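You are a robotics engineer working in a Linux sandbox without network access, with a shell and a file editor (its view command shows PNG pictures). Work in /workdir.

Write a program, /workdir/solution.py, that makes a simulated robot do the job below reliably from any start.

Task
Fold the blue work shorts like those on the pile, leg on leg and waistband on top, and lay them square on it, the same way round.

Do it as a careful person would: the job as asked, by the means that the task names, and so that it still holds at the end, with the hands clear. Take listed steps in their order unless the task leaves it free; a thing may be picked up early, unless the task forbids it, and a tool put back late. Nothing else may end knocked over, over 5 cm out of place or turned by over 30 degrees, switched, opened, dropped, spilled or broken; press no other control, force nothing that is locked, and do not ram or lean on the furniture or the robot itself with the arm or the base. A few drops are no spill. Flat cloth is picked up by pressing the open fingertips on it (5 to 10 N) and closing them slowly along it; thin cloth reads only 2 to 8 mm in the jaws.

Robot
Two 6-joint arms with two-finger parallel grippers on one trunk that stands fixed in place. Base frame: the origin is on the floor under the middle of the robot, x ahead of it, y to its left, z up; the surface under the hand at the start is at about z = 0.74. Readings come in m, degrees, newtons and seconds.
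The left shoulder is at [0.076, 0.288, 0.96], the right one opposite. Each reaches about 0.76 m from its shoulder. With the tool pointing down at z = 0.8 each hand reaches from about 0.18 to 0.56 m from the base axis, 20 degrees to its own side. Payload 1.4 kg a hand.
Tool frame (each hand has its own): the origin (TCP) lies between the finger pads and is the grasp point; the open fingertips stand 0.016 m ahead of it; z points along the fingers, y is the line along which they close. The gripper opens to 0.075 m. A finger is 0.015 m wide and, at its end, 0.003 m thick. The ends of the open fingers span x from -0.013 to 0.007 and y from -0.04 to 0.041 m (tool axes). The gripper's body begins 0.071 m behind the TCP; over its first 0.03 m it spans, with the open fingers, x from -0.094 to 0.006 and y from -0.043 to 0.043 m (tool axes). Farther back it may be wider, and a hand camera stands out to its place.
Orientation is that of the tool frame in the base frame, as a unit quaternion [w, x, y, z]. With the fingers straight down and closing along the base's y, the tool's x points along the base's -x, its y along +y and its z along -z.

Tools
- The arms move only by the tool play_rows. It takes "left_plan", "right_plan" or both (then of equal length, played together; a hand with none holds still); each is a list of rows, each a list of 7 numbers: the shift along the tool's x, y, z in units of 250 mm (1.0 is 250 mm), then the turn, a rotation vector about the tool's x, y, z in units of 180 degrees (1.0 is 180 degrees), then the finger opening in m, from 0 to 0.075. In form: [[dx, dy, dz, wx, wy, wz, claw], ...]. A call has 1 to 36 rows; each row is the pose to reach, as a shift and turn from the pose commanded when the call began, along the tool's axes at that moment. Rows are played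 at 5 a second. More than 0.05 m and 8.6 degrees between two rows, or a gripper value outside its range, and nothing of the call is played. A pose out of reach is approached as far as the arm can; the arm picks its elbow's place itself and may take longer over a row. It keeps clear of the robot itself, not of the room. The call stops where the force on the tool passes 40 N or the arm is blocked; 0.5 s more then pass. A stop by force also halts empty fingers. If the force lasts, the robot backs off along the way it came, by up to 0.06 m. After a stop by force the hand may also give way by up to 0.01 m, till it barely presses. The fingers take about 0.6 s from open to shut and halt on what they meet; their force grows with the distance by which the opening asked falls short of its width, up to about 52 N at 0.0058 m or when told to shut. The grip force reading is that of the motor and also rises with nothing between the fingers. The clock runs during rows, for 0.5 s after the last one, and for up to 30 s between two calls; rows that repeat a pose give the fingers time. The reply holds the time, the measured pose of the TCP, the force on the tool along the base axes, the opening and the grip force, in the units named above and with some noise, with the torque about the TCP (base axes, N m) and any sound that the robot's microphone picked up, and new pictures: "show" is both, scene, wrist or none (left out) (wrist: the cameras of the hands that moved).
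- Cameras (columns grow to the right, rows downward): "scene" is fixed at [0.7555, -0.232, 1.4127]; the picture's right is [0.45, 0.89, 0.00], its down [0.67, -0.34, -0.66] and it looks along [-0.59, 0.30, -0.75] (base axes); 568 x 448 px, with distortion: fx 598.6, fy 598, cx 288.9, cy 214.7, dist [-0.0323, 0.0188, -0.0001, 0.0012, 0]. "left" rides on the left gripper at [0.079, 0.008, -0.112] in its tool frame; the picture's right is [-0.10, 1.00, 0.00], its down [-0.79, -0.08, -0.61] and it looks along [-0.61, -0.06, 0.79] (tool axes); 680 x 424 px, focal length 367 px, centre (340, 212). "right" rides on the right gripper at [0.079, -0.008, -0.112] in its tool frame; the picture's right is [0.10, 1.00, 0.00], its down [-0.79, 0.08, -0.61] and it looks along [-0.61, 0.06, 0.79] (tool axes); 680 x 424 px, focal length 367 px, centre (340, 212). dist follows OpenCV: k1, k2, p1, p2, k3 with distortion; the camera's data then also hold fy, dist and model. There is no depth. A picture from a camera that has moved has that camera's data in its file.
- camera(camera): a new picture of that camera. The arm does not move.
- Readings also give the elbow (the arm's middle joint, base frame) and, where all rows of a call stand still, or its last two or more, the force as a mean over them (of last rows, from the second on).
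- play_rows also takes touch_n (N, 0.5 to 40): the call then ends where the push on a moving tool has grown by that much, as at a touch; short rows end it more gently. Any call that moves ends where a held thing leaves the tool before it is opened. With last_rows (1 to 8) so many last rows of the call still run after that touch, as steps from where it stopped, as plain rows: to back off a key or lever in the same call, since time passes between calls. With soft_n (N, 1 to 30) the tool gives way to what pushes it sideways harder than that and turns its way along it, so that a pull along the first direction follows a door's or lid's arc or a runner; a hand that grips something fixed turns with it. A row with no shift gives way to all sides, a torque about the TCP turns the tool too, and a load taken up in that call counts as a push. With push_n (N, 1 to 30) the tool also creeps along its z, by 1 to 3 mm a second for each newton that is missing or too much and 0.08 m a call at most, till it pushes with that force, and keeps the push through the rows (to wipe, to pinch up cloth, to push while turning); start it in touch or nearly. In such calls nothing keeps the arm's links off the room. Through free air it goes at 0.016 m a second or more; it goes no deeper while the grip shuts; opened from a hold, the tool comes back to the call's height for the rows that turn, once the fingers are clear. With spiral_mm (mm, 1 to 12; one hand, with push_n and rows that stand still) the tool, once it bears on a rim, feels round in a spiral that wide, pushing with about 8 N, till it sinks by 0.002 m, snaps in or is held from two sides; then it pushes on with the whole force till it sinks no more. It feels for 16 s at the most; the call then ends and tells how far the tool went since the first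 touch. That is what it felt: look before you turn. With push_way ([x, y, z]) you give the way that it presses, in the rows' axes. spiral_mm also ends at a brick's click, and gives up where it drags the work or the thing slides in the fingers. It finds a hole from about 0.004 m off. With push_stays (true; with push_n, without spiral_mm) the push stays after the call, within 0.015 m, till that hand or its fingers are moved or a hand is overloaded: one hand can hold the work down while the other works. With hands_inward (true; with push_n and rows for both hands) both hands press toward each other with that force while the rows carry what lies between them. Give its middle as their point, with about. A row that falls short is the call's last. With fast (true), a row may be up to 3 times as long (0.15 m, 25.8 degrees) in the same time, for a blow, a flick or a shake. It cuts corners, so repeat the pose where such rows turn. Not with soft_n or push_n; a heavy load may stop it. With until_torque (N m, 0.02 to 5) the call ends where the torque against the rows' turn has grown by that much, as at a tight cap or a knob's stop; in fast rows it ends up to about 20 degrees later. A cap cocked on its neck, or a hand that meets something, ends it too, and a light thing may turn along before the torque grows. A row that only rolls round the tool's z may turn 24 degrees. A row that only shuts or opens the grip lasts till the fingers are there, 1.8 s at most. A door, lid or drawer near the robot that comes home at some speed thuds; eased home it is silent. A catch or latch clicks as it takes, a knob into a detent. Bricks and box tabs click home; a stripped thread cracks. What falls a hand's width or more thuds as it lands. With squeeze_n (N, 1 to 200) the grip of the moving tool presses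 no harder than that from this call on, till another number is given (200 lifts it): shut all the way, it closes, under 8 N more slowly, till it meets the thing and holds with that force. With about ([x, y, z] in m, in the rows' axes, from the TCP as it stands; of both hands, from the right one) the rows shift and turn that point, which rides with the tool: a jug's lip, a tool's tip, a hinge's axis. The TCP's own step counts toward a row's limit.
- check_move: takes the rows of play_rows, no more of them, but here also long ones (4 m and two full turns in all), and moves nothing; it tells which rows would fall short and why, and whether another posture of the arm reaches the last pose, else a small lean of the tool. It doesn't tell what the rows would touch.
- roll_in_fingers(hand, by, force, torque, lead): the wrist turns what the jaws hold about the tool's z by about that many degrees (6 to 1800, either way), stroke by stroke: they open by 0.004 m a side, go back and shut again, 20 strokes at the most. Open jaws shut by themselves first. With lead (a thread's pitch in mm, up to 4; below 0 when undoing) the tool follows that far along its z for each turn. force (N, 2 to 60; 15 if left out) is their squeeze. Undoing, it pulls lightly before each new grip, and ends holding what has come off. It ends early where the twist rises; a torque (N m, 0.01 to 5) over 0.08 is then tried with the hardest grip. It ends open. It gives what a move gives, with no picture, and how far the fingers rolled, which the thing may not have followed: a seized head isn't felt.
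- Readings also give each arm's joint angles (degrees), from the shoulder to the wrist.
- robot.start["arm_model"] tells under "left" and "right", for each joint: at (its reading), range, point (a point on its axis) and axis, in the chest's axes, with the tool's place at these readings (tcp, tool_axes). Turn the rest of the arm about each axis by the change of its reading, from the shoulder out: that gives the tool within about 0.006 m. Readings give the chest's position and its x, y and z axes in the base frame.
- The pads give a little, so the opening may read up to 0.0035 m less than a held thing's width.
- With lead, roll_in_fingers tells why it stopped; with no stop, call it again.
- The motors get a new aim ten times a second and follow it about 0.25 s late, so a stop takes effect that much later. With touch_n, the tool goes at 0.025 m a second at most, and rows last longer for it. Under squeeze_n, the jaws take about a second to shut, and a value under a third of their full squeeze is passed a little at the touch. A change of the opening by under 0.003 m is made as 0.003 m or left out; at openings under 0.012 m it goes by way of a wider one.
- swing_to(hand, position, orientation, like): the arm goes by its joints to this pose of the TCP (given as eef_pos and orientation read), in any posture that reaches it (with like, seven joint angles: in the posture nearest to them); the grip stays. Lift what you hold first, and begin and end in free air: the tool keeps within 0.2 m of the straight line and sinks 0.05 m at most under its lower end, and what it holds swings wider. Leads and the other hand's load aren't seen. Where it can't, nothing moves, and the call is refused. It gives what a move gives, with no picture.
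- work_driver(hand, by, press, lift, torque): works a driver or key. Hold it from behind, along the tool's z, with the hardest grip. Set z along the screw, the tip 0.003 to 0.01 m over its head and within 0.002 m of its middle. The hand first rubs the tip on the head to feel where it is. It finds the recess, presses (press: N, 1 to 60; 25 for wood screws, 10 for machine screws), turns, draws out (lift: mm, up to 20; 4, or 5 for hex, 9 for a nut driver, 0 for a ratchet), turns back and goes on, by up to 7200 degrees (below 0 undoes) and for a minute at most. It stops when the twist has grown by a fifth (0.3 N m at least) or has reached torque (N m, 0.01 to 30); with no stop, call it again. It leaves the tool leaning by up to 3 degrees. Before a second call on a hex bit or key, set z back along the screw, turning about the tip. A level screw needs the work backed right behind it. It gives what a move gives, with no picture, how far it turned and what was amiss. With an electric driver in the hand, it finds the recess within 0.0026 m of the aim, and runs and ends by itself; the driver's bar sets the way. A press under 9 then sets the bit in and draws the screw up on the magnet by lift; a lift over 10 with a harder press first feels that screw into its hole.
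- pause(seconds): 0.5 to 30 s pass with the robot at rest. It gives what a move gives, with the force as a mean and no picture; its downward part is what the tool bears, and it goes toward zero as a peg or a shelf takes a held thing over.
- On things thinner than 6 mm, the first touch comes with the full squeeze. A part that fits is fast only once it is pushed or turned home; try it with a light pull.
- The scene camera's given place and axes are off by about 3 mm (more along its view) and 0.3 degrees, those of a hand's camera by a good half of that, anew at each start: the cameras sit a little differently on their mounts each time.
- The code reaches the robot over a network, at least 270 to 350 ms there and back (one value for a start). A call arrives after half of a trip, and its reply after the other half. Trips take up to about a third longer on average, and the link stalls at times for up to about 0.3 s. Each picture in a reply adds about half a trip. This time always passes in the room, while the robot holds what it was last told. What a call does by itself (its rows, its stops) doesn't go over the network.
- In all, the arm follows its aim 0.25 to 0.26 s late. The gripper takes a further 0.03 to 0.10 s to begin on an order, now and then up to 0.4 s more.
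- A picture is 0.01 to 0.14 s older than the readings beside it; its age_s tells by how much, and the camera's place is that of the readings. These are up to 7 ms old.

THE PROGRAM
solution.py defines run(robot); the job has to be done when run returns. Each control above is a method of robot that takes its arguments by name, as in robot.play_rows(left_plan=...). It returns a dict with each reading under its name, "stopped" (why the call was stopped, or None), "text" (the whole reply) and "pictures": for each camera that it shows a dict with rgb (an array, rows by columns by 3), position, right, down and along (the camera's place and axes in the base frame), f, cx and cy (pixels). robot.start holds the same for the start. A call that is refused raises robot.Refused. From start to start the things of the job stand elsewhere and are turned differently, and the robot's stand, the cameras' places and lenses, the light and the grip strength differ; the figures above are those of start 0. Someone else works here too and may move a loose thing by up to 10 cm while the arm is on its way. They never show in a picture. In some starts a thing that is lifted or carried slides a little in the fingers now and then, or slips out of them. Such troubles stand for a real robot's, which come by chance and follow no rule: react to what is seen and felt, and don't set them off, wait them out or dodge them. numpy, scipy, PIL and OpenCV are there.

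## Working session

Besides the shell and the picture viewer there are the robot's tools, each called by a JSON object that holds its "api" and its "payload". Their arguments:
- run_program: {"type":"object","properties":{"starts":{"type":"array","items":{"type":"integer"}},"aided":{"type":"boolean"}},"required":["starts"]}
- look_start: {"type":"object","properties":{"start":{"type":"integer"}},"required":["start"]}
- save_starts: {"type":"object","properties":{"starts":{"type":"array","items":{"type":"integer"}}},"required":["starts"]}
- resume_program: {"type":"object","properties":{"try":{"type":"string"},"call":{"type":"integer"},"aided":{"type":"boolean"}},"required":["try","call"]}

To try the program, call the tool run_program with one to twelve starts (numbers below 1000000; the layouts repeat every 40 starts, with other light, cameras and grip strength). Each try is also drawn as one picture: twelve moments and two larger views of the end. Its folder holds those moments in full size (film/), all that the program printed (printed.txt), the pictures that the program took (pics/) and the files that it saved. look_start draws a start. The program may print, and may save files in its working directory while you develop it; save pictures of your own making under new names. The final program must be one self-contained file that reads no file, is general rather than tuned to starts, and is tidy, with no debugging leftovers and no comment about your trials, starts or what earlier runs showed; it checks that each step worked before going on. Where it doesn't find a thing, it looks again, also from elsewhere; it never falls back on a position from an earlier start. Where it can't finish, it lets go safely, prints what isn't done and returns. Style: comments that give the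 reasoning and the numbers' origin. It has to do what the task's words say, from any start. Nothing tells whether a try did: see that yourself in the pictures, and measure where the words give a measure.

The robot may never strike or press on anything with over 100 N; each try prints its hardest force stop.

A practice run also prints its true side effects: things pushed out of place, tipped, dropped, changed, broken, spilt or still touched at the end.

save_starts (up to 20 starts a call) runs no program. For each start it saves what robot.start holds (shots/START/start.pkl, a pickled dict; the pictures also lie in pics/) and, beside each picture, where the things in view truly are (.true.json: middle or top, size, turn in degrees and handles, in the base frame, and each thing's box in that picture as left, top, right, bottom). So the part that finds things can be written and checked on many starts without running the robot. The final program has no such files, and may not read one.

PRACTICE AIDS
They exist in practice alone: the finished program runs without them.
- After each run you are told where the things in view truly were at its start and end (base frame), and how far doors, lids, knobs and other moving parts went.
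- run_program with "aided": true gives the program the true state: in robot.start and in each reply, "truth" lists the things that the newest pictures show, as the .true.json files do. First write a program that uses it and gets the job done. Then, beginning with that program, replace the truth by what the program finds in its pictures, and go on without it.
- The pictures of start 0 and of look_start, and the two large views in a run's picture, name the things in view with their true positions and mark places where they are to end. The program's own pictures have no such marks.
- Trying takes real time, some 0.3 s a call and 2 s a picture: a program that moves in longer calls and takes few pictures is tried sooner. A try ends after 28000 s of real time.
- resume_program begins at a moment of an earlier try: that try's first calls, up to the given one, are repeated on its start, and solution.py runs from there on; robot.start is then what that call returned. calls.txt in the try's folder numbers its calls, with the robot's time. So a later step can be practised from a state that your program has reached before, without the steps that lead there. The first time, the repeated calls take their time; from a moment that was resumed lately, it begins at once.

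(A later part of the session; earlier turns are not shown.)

View /workdir/pics/m.jpg

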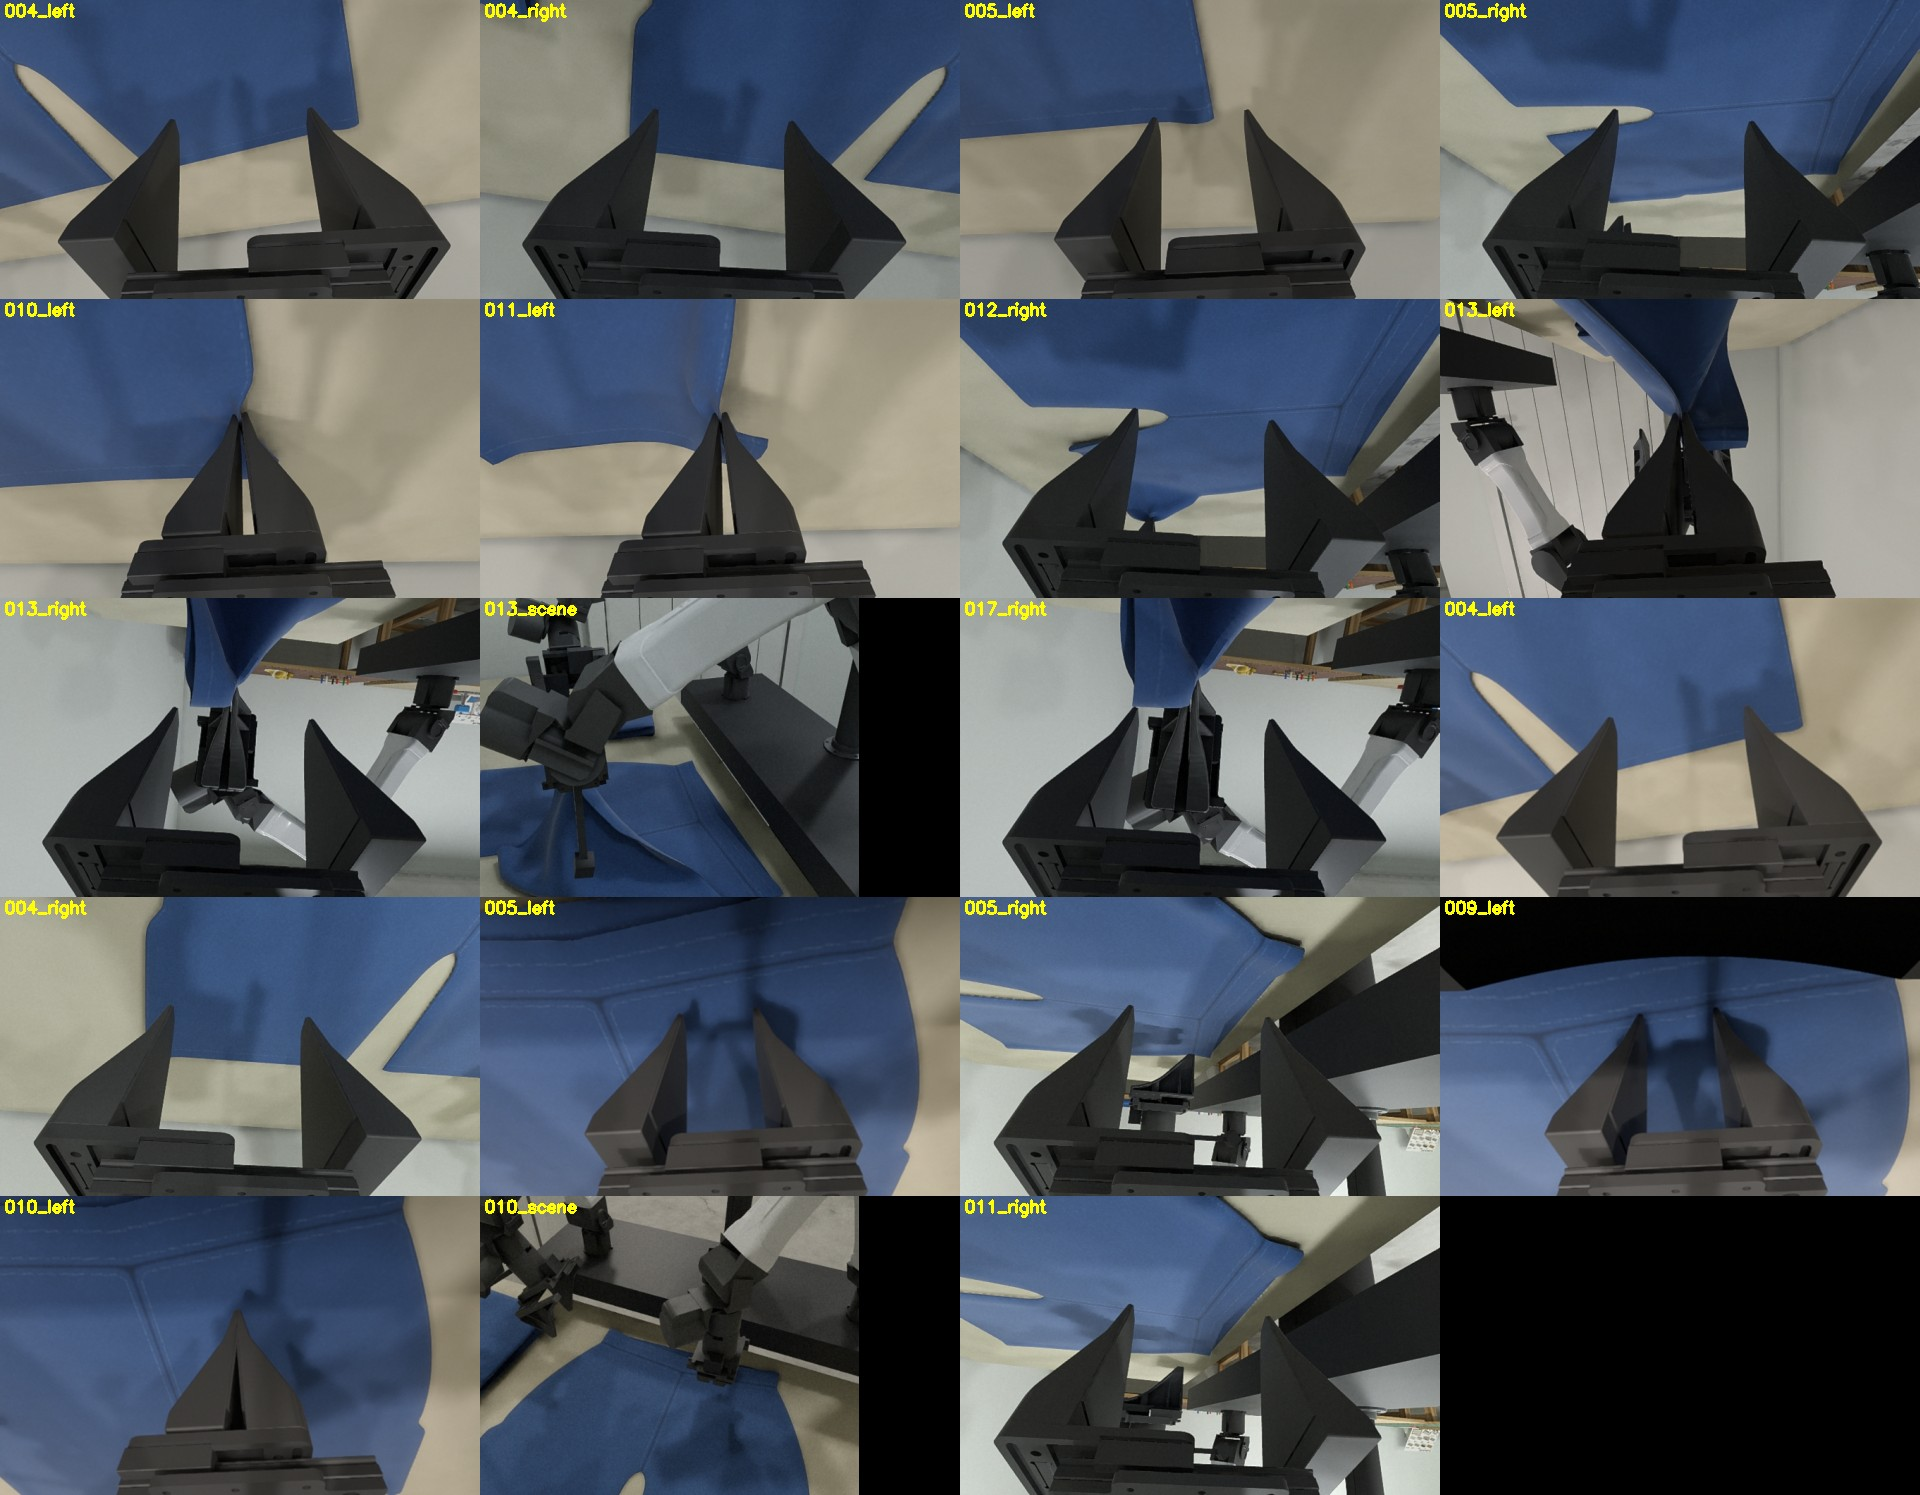

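```bash
cd /workdir; ls; ls dev runs; cat dev/lib1.py
```

```text
__pycache__
dev
pics
runs
shots
solution.py
start0
dev:
a1.py
a2.py
a3.py
a4.py
a5.py
a6.py
consts.txt
e1.py
e2.py
e3.py
kin.py
lib0.py
lib1.py
mk.sh
mont.py
outline.npy
outline2.npy
pattern.txt
util.py
views.pkl

runs:
002_start1
004_start9
005_start0
005_start4
005_start6
005_start9
006_start2
006_start20
006_start27
006_start6
006_start9
import time, pickle
import numpy as np
import cv2
from scipy.spatial.transform import Rotation as Rot
from scipy.spatial import cKDTree
from scipy.ndimage import map_coordinates
HANDS=('left','right')
DOWN=np.diag([-1.,1,-1])
TZ=0.74
np.set_printoptions(precision=3,suppress=True,linewidth=200)
_LOG=[]
def log(*a):
    if not _LOG: _LOG.append(open('log.txt','w'))
    print(*a,file=_LOG[0],flush=True)
def A(*x): return np.array(x,float)
def rv(v): return cv2.Rodrigues(np.asarray(v,float))[0]
def rlog(R): return Rot.from_matrix(R).as_rotvec()
def Rz(a): return rv([0,0,np.radians(a)])
def lean(tilt,toward):
    a=np.radians(toward);return rv(np.radians(tilt)*A(np.sin(a),-np.cos(a),0))
def ori(yaw,tilt=0,toward=None): return lean(tilt,yaw if toward is None else toward)@Rz(yaw)@DOWN
def qmat(q): return Rot.from_quat([q[1],q[2],q[3],q[0]]).as_matrix()
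class Arm:
    IDX=[0,1,3,4,5,6]
    def __init__(s,m,chest):
        i=s.IDX
        s.at=np.radians(m['at'])[i];s.rng=np.radians(m['range'])[i]
        s.pt=np.array(m['point'])[i]+chest;s.ax=np.array(m['axis'])[i];s.ax/=np.linalg.norm(s.ax,axis=1)[:,None]
        s.tcp=np.array(m['tcp'])+chest;s.R=Rot.from_matrix(np.array(m['tool_axes']).T).as_matrix()
        s.x=np.zeros(12);s.H=None
        s.lo=s.rng[:,0]+np.radians(3);s.hi=s.rng[:,1]-np.radians(3);s.lo[2]=np.radians(26)
    def fk(s,q):
        R=np.eye(3);t=np.zeros(3);pts=[];axs=[]
        for i in range(6):
            pts.append(R@s.pt[i]+t);axs.append(R@s.ax[i])
            Ri=rv(s.ax[i]*(q[i]-s.at[i]));t=t+R@(s.pt[i]-Ri@s.pt[i]);R=R@Ri
        p=R@s.tcp+t;axs=np.array(axs)
        return p,R@s.R,np.vstack([axs.T,np.cross(axs,p-np.array(pts)).T])
    def ik(s,p,R,q=None):
        if q is None:
            d=p-s.pt[0];q=np.radians([0,25,90,55,90,0]);q[0]=np.arctan2(d[1],d[0])*s.ax[0][2]
        for _ in range(40):
            pp,RR,J=s.fk(q);e=np.r_[0.3*cv2.Rodrigues(R@RR.T)[0][:,0],p-pp]
            if np.linalg.norm(e)<3e-4: return q,True
            J[:3]*=0.3;dq=J.T@np.linalg.solve(J@J.T+1e-4*np.eye(6),e)
            n=np.clip(q+dq*min(1,0.5/np.abs(dq).max()),s.lo,s.hi)
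            if np.abs(n-q).max()<1e-4: break
            q=n
        return q,False
    def err(s,q): return s.fk(q)[2]@s.x[:6]
    def reach(s,p,R,toward=None,most=90):
        d=p-s.pt[0];toward=np.degrees(np.arctan2(d[1],d[0])) if toward is None else toward
        for t in np.arange(0,most+1,3):
            if s.ik(p,lean(t,toward)@R)[1]: return lean(t,toward)@R
        log('NO REACH',p);return lean(most,toward)@R
class Bot:
    def __init__(s,robot):
        s.r=robot;s.last=robot.start;s.t0=time.time();s.n=0;s.rec=[]
        s.arm={h:Arm(MODEL[h] if 'arm_model' not in s.last else s.last['arm_model'][h],A(0,0,0.96)) for h in HANDS}
        s.cmd={h:s.read(h) for h in HANDS}
        s.claw={h:float(s.last[h+'_finger_gap']) for h in HANDS}
        s.claw={h:(0.0 if s.last[h+'_grasp_force']>20 else min(v,0.075)) for h,v in s.claw.items()}
    def read(s,h): return np.array(s.last[h+'_eef_pos']),qmat(s.last[h+'_orientation'])
    def q(s,h): return np.radians(s.last[h+'_joint angles'])[Arm.IDX]
    def true(s,h,pose=None):
        p,R=pose or s.read(h);e=s.arm[h].err(s.q(h));return p+e[3:],rv(e[:3])@R
    def aim(s,h): return s.true(h,s.cmd[h])
    def rep(s,tag,hands=HANDS):
        L=s.last
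        for h in hands:
            p,R=s.read(h);cp,cR=s.cmd[h]
            log(f"[{L['clock']:.1f}|{time.time()-s.t0:.0f}] {tag} {h[0]} p={s.true(h)[0]} e={((p-cp)*1000).round()} r={np.degrees(np.linalg.norm(rlog(R@cR.T))):.1f} F={L[h+'_wrist_force']} gap={L[h+'_finger_gap']} q={np.degrees(s.q(h)).round().astype(int)}")
        for t in L.get('truth',[]):
            if 'own_corners' in t and t['lies_open']<1: log('     truth',t['own_corners'],t['neck'],t['top_z'],t['lies_open'])
    def rows(s,h,poses):
        p0,R0=s.cmd[h]
        return [list(map(float,np.r_[R0.T@(p-p0)/0.25,rlog(R0.T@R)/np.pi,c])) for p,R,c in poses]
    def toread(s,h,poses):
        q=s.q(h);out=[]
        for p,R,c in poses:
            q,_=s.arm[h].ik(p,R,q);e=s.arm[h].err(q);out.append((p-e[3:],rv(-e[:3])@R,c))
        return out
    def play(s,paths,raw=False,**kw):
        if not raw: paths={h:s.toread(h,v) for h,v in paths.items()}
        n=len(next(iter(paths.values())));show=kw.pop('show',None)
        for i in range(0,n,36):
            part={h:v[i:i+36] for h,v in paths.items()}
            if show and i+36>=n: kw['show']=show
            s.last=s.r.play_rows(**{h+'_plan':s.rows(h,v) for h,v in part.items()},**kw);s.keep(s.last)
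            for h,v in part.items(): s.cmd[h]=v[-1][:2];s.claw[h]=v[-1][2]
            short=[l for l in s.last['text'].split('\n') if 'out of reach' in l]
            if s.last['stopped'] or short:
                log('STOP',(s.last['stopped'] or '')[:90],short)
                for h in part: s.cmd[h]=s.read(h)
                return False
        return True
    def keep(s,r):
        for c,p in r.get('pictures',{}).items():
            p['read']={k:v for k,v in s.last.items() if k not in('pictures','text','arm_model')};p['cam']=c
            p['x']={h:s.arm[h].x.copy() for h in HANDS}
            pickle.dump(p,open(f'snap{s.n:03d}_{c}.pkl','wb'));s.n+=1
    def path(s,ways,step=0.04,turn=7.5,hold=0):
        out={h:[] for h in ways};cur={h:(*s.aim(h),s.claw[h]) for h in ways}
        for k in range(len(next(iter(ways.values())))):
            nxt={}
            for h in ways:
                w=list(ways[h][k])+[None]*2
                nxt[h]=tuple(cur[h][i] if w[i] is None else w[i] for i in range(3))
            n=max(1,*[int(np.ceil(max(np.linalg.norm(nxt[h][0]-cur[h][0])/step,np.degrees(np.linalg.norm(rlog(cur[h][1].T@nxt[h][1])))/turn))) for h in ways])
            for h in ways:
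                a,b=cur[h],nxt[h];w=rlog(a[1].T@b[1])
                for i in range(1,n+1):
                    t=i/n;out[h].append((a[0]+(b[0]-a[0])*t,a[1]@rv(w*t),a[2]+(b[2]-a[2])*t))
            cur=nxt
        for h in ways: out[h]+=[out[h][-1]]*hold
        return out
    def go(s,step=0.04,turn=7.5,hold=0,tag='go',left=None,right=None,**kw):
        ways={h:(w if isinstance(w,list) else [w]) for h,w in (('left',left),('right',right)) if w is not None}
        ok=s.play(s.path(ways,step,turn,hold),**kw);s.rep(tag,list(ways));return ok
    def check(s,tag='',**ways):
        P=s.path({h:(w if isinstance(w,list) else [w]) for h,w in ways.items()},0.1,30)
        t=s.r.check_move(**{h+'_plan':s.rows(h,s.toread(h,v)) for h,v in P.items()})['text'];log('check',tag,t[:260]);return t
    def snap(s,*cams):
        out=[]
        for c in cams:
            r=s.r.camera(camera=c);s.keep(r);out.append(r['pictures'][c])
        return out
    def view(s,h,pic):
        p,R=s.read(h);J=s.arm[h].fk(s.q(h))[2];B=np.zeros((6,12));B[:,:6]=J
        B[:3,6:9]=R;B[3:,6:9]=np.cross(R.T,p-pic['position']).T;B[3:,9:]=R
        return dict(hand=h,pic=pic,rays=rays(pic,edges(pic['rgb'])[::4]),tcp=p,B=B)
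    def pinch(s,force=7,n=6,**T):
        # T: hand -> (tip point on the table, R, opening[, drift])
        tip=lambda p,R,dz: A(p[0],p[1],TZ+dz)-R@A(-0.003,0,0.016)+A(0,0,0.01*abs(R[2,0]))
        s.go(tag='down',step=0.02,**{h:[(tip(t[0],t[1],0.02),t[1],t[2]),(tip(t[0],t[1],0.002),)] for h,t in T.items()})
        P={}
        for h,t in T.items():
            p=tip(t[0],t[1],0.002);d=t[3] if len(t)>3 else np.zeros(3)
            P[h]=[(p,t[1],t[2])]*4+[(p+d*k,t[1],t[2]*(1-k)) for k in np.arange(1,n+1)/n]+[(p+d,t[1],0.0)]
        s.play(P,push_n=force,push_way=list(map(float,T[next(iter(T))][1].T@A(0,0,-1)))) if len(T)==1 else s.play(P,push_n=force)
        s.rep('pinch',list(T))
def edges(rgb):
    im=cv2.GaussianBlur(rgb.astype(np.float32),(0,0),0.8)
    t=(im[...,2]-im[...,0])/(im[...,2]+im[...,0]+8)
    blue=(t>0.13).astype(np.uint8)
    e=np.argwhere((blue>0)&(cv2.erode(blue,np.ones((3,3)))==0)).astype(float)
    if not len(e): return np.zeros((0,2))
    s=cv2.GaussianBlur(blue.astype(np.float32),(0,0),2);gy,gx=np.gradient(s)
    ii=e.astype(int);n=-np.c_[gy[ii[:,0],ii[:,1]],gx[ii[:,0],ii[:,1]]];n/=np.linalg.norm(n,axis=1)[:,None]+1e-9
    k=np.arange(-5,5.1,0.5);S=e[:,None]+k[None,:,None]*n[:,None]
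    g=lambda a: map_coordinates(a,[S[...,0],S[...,1]],order=1,mode='nearest')
    T=g(t);Rr=g(im[...,0]);D=g(im[...,0]-0.8*im[...,2])
    ok=(T[:,0]>0.15)&(T[:,-1]<-0.0)&(Rr[:,-1]>80)&(Rr[:,-1]>1.6*Rr[:,0])
    mid=(D[:,2]+D[:,-3])/2;j=np.argmax(D>mid[:,None],1).clip(1);a=np.arange(len(j))
    f=k[j-1]+0.5*(mid-D[a,j-1])/(D[a,j]-D[a,j-1]+1e-9)
    ok&=np.abs(f)<3
    return (e+f[:,None]*n)[ok][:,::-1]
def rays(p,E):
    xy=np.c_[(E[:,0]-p['cx'])/p['f'],(E[:,1]-p['cy'])/p.get('fy',p['f'])]
    if 'dist' in p and len(E): xy=cv2.undistortPoints(xy[:,None],np.eye(3),np.asarray(p['dist']))[:,0]
    return np.c_[xy,np.ones(len(E))]@np.array([p['right'],p['down'],p['along']])
def densify(P,step=0.001):
    Q=np.vstack([P,P[:1]]);s=np.r_[0,np.cumsum(np.linalg.norm(np.diff(Q[:,:2],axis=0),axis=1))];t=np.arange(0,s[-1],step)
    D=np.stack([np.interp(t,s,Q[:,k]) for k in range(P.shape[1])],1)
    tg=np.roll(D[:,:2],-2,0)-np.roll(D[:,:2],2,0);tg/=np.linalg.norm(tg,axis=1)[:,None]
    return D,np.c_[tg[:,1],-tg[:,0]]
def calibrate(b,V,o,ang):
    D,nrm=densify(PATTERN);tree=cKDTree(D[:,:2]);M=Rz(ang)[:2,:2].T
    sig=np.r_[[0.015,0.015,0.015,0.03,0.025,0.04],[0.003]*3,[0.002]*3]
    for h in HANDS:
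        W=[v for v in V if v['hand']==h];n=12+6*len(W);x=np.zeros(n);S=np.r_[sig,np.tile([0.003]*3+[0.0012]*3,len(W))]
        for sc in (0.03,0.02,0.015,0.01,0.006,0.004,0.002,0.0015,0.0012,0.0012):
            H=np.diag(1/S**2);g=x/S**2;med=[]
            for a,v in enumerate(W):
                B=np.zeros((6,n));B[:,:12]=v['B'];B[:,12+6*a:18+6*a]=np.eye(6);y=B@x
                Q=rv(y[:3]);pos=v['tcp']+Q@(v['pic']['position']-v['tcp'])+y[3:];r=v['rays']@Q.T;z=TZ+0.004
                for _ in range(2):
                    P=pos+r*((z-pos[2])/r[:,2])[:,None];U=(P[:,:2]-o[:2])@M.T;d,i=tree.query(U);z=TZ+D[i,2]
                e=np.sum((U-D[i,:2])*nrm[i],1);N=nrm[i]@M;N=np.c_[N,-np.sum(N*r[:,:2],1)/r[:,2]]
                s=np.linalg.norm(P-pos,axis=1)/367*np.linalg.norm(N,axis=1)+0.0005
                w=1/(1+(d/(sc+s))**2)**2/(s+sc/2)**2/4
                J=np.c_[np.cross(P-v['tcp']-y[3:],N),N]@B;H+=J.T@(J*w[:,None]);g+=J.T@(w*e);med.append((d<0.002).mean())
            x-=np.linalg.solve(H,g)
        b.arm[h].x=x[:12];log('cal',h,np.degrees(x[:9]),x[9:12]*1000,np.array(med))
def frame(truth):
    t=[t for t in truth if 'own_corners' in t][0]
    c=np.array(t['own_corners']);o=(c[2]+c[3])/2;v=c[2]-c[3];v[2]=0;v/=np.linalg.norm(v);u=np.array([v[1],-v[0],0]);o[2]=TZ
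    return (lambda a,b,z=0: o+a*u+b*v+A(0,0,z)),np.degrees(np.arctan2(u[1],u[0]))
def survey(b):
    G,ang=frame(b.last['truth']);V=[b.view(h,b.last['pictures'][h]) for h in HANDS];y0=G(0.25,0)[1]
    for x,y,z,yaw,tilt in [(0.22,0.22,1.0,0,-8),(0.42,0.28,0.97,-75,0),(0.50,0.22,0.88,-10,8)]:
        b.go(left=(A(x,y+y0/2,z),ori(yaw,tilt),0.075),right=(A(x,-y+y0/2,z),ori(-yaw,tilt),0.075),hold=1,show='wrist',step=0.047,turn=8.2,tag='survey')
        V+=[b.view(h,b.last['pictures'][h]) for h in HANDS]
    calibrate(b,V,G(0,0),ang)
    return G,ang
def which(robot):
    p=robot.start['pictures']['scene']['position']
    return min(CAMS,key=lambda k:np.linalg.norm(p-CAMS[k]))
```

```bash
cd /workdir; cat dev/pattern.txt; cat dev/e3.py; cat dev/mk.sh dev/mont.py dev/util.py; head -c 600 dev/consts.txt
```

```text
PATTERN=np.array([[479.5, 310.6, 7.2], [474.0, 312.7, 6.6], [379.5, 305.4, 4.0], [315.2, 298.5, 3.7], [304.6, 294.3, 3.5], [294.0, 285.6, 3.5], [286.6, 282.1, 3.7], [260.8, 280.7, 3.9], [226.7, 274.2, 4.4], [185.9, 263.0, 4.7], [157.1, 252.7, 4.8], [94.9, 225.1, 4.7], [44.3, 196.9, 4.9], [35.0, 195.1, 5.1], [6.9, 195.7, 6.4], [3.3, 194.2, 6.6], [1.6, 191.4, 6.7], [0.9, 182.7, 5.9], [2.5, 148.1, 2.5], [2.1, -181.5, 9.1], [-2.8, -190.2, 7.8], [-1.7, -193.6, 8.3], [10.4, -197.4, 9.6], [43.9, -200.6, 5.9], [67.5, -215.2, 5.3], [106.5, -235.7, 5.2], [144.2, -252.6, 5.1], [179.3, -266.0, 4.9], [233.9, -281.0, 4.2], [267.6, -286.5, 3.8], [287.3, -287.4, 3.6], [304.3, -299.5, 3.5], [312.0, -303.0, 3.4], [470.7, -318.0, 6.5], [475.4, -317.7, 6.9], [479.8, -315.3, 6.9], [482.2, -308.1, 6.9], [479.8, -277.0, 4.3], [479.9, -56.0, 5.0], [477.9, -39.0, 3.3], [474.1, -36.5, 2.8], [402.7, -29.9, 2.5], [319.0, -19.8, 2.6], [300.7, -13.0, 2.4], [294.7, -7.8, 2.1], [292.4, -1.7, 1.7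], [296.8, 5.2, 1.9], [316.9, 13.8, 2.3], [460.1, 30.3, 2.2], [468.2, 28.8, 3.0], [473.7, 31.2, 3.6], [478.5, 36.6, 4.3], [481.2, 45.8, 4.5], [480.0, 88.1, 4.3], [480.7, 268.0, 4.0], [483.0, 298.0, 7.1], [481.8, 306.5, 7.1]])/1000
def centre_lift(b,G,ang,mode):
    L,R=b.arm['left'],b.arm['right']
    pl=G(0.385,-0.003);Rl=L.reach(pl+A(0,0,0.03),ori(ang),ang)
    if mode==0: pr=G(0.028,0);Rr=ori(ang,-8);op=0.04
    else: pr=G(0.012,0);Rr=ori(ang+90);op=0.05
    b.go(left=(pl+A(0,0,0.06),Rl,0.075),right=[(pr+A(0.02,0,0.08),Rr,op)],show='wrist')
    b.pinch(left=(pl,Rl,0.075));b.pinch(right=(pr,Rr,op))
    b.snap('left','right')
    def at(v,hl,hr):
        a=G(0.375,v,hl+0.016);c=G(0.03,v,hr+0.016)
        return (a,L.reach(a,ori(ang))),(c,R.reach(c,ori(ang+(0 if mode==0 else 60))))
    def run(pts,**kw):
        W=[at(*p) for p in pts];b.go(left=[w[0] for w in W],right=[w[1] for w in W],step=0.03,**kw)
    run([(0,0.03,0.03),(-0.03,0.12,0.11)],show='both')
    run([(-0.07,0.22,0.18),(-0.12,0.31,0.22)],show='both',hold=2)
    run([(-0.04,0.27,0.20),(0.04,0.17,0.14)],show='both')
    run([(0.12,0.07,0.06),(0.18,0.012,0.012)],show='both')
    b.go(left=(None,None,0.04),right=(None,None,0.04),hold=2)
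    b.go(left=[(G(0.36,0.2,0.1),),(A(0.4,0.33,0.97),ori(-70),0.075)],right=[(G(0.04,0.18,0.1),),(A(0.2,-0.1,1.0),ori(10,-5),0.075)],show='both')
def edge_test(b,G,ang):
    L,R=b.arm['left'],b.arm['right']
    pl=G(0.435,0.31);Rl=L.reach(pl+A(0,0,0.03),ori(ang),ang)
    b.go(left=(pl+A(0,0,0.06),Rl,0.05),right=(A(0.42,-0.15,0.9),ori(80,20)),show='wrist')
    b.pinch(left=(pl,Rl,0.05));b.snap('left')
    b.go(left=(pl+A(-0.02,-0.03,0.1),),step=0.03,show='wrist');b.snap('right')
    H=A(0.47,0.06,0.95)
    b.go(left=(H,ori(-90,65)),right=(H+A(0,-0.14,0.0),ori(90,65)),step=0.03,show='both',hold=2)
    for d in (0.06,0.04,0.02): b.check(d,right=(H+A(0,-d,0.0),ori(90,65),0.04))
    b.go(right=(H+A(0,-0.07,0.0),ori(90,65)),show='wrist')
def ply_test(b,G,ang):
    L,R=b.arm['left'],b.arm['right']
    pl=G(0.06,0.08);Rl=ori(ang)
    b.go(left=(pl+A(0,0,0.06),Rl,0.04),right=(A(0.3,-0.25,0.86),ori(100,35)),show='wrist')
    b.pinch(left=(pl,Rl,0.04));b.snap('left')
    b.go(left=(pl+A(0.02,0,0.09),),step=0.03,show='both');b.snap('right')
    b.go(left=[(pl+A(0,0,0.025),),(None,None,0.05),(),(pl+A(0,0,0.09),)],step=0.03,show='wrist')
    pl=G(0.40,0.17);Rl=L.reach(pl+A(0,0,0.03),ori(ang),ang)
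    b.go(left=(pl+A(0,0,0.06),Rl,0.02),right=(A(0.62,-0.1,0.82),ori(100,35)))
    b.pinch(left=(pl,Rl,0.02),n=4);b.snap('left')
    b.go(left=(pl+A(-0.02,0,0.09),),step=0.03,show='both');b.snap('right')
def standard(b,G,ang):
    L,R=b.arm['left'],b.arm['right']
    pl=G(0.455,0.305);Rl=L.reach(pl+A(0,0,0.03),ori(ang),ang)
    pr=G(0.012,0.165);Rr=R.reach(pr+A(0,0,0.03),ori(ang+90),ang+90)
    b.go(left=(pl+A(0,0,0.06),Rl,0.04),right=[(pr+A(0.02,0,0.08),Rr,0.04)][0],show='wrist')
    b.pinch(left=(pl,Rl,0.04));b.pinch(right=(pr,Rr,0.04));b.snap('left','right')
    def run(angs,**kw):
        a=[G(0.45,0.29*np.cos(np.radians(t)),0.016+0.27*np.sin(np.radians(t))) for t in angs]
        c=[G(0.025,0.165*np.cos(np.radians(t)),0.016+0.155*np.sin(np.radians(t))) for t in angs]
        b.go(left=[(p,L.reach(p,ori(ang))) for p in a],right=[(p,R.reach(p,ori(ang+90),ang+90)) for p in c],step=0.03,**kw)
    run([15,30,45],show='both');run([60,75,90],show='both');run([105,120],show='both')
def run(robot):
    k=which(robot);b=Bot(robot);G,ang=survey(b)
    {9:lambda:centre_lift(b,G,ang,0),6:lambda:centre_lift(b,G,ang,1),2:lambda:edge_test(b,G,ang),27:lambda:ply_test(b,G,ang),20:lambda:standard(b,G,ang)}[k]()
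#!/bin/bash
cd /workdir/dev; cat lib1.py pattern.txt consts.txt "$@" > ../solution.py; python3 -m py_compile ../solution.py && date
import sys,glob,cv2,numpy as np,os
def mont(files,out,cols=3,w=640):
    ims=[]
    for f in files:
        im=cv2.imread(f);h=int(w*424/680);s=min(w/im.shape[1],h/im.shape[0])
        im=cv2.resize(im,None,fx=s,fy=s,interpolation=cv2.INTER_AREA);c=np.zeros((h,w,3),np.uint8);c[:im.shape[0],:im.shape[1]]=im[:h,:w]
        cv2.putText(c,os.path.basename(f)[:-4],(4,16),0,0.55,(0,255,255),2);ims.append(c)
    while len(ims)%cols: ims.append(ims[0]*0)
    cv2.imwrite(out,np.vstack([np.hstack(ims[i:i+cols]) for i in range(0,len(ims),cols)]),[cv2.IMWRITE_JPEG_QUALITY,90])
if __name__=='__main__':
    run=sys.argv[1];d=glob.glob(f'/workdir/runs/{run}*')[0]
    cols=int(sys.argv[2]);w=int(sys.argv[3])
    fs=[]
    for a in sys.argv[4:]: fs+=sorted(glob.glob(f'{d}/pics/{a}*.png'))
    mont(fs,'/workdir/pics/m.jpg',cols,w)
import pickle,json,glob,numpy as np,cv2
def load(s): return pickle.load(open(f'/workdir/shots/{s}/start.pkl','rb'))
def truth(s):
    th={}
    for f in glob.glob(f'/workdir/shots/{s}/pics/*.true.json'):
        for t in json.load(open(f))['things']:
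            th[(t['name'],tuple(t['centre']))]=t
    return list(th.values())
def project(p,P):
    P=np.asarray(P,float)
    d=P-np.asarray(p['position'])
    x=d@np.asarray(p['right']);y=d@np.asarray(p['down']);z=d@np.asarray(p['along'])
    zz=np.where(z>1e-3,z,np.nan)
    x=x/zz;y=y/zz
    if 'dist' in p:
        k1,k2,p1,p2,k3=p['dist'];r2=x*x+y*y
        k=1+k1*r2+k2*r2*r2+k3*r2**3
        x,y=x*k+2*p1*x*y+p2*(r2+2*x*x),y*k+p1*(r2+2*y*y)+2*p2*x*y
    return np.stack([p['f']*x+p['cx'],p.get('fy',p['f'])*y+p['cy']],-1)
def warp(p,P):
    uv=np.nan_to_num(project(p,P),nan=-1e4).astype(np.float32)
    return cv2.remap(np.ascontiguousarray(p['rgb'][:,:,::-1]),uv[...,0],uv[...,1],cv2.INTER_LINEAR)
def ortho(p,z=0.745,x=(0.05,0.9),y=(-0.9,0.7),res=0.001):
    X,Y=np.meshgrid(np.arange(x[1],x[0],-res),np.arange(y[1],y[0],-res),indexing='ij')
    return warp(p,np.stack([X,Y,np.full_like(X,z)],-1))
CAMS={0: [0.7555, -0.232, 1.4127], 1: [0.4045, -0.463, 1.2572], 2: [0.4606, 0.5437, 1.2472], 3: [0.7337, -0.2835, 1.3886], 4: [0.4949, -0.4308, 1.3885], 5: [0.7251, -0.1928, 1.4084], 6: [0.5762, 0.4464, 1.3377], 7: [0.7176, -0.0756, 1.4279], 8: [0.6766, 0.3034, 1.4343], 9: [0.6815, 0.3466, 1.3492], 10: [0.5276, 0.4488, 1.2386], 11: [0.5954, -0.2213, 1.4485], 12: [0.533, -0.3794, 1.3516], 13: [0.7742, -0.2322, 1.348], 14: [0.7764, 0.3582, 1.3573], 15: [0.724, -0.4007, 1.2767], 16: [0.7516, -0.2441, 1.3524], 17: [0.6566, -0.4385, 1.266], 18: [0.343, -0.5406, 1.2425], 19: [0.1811, 0.4306, 1.2875]
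```

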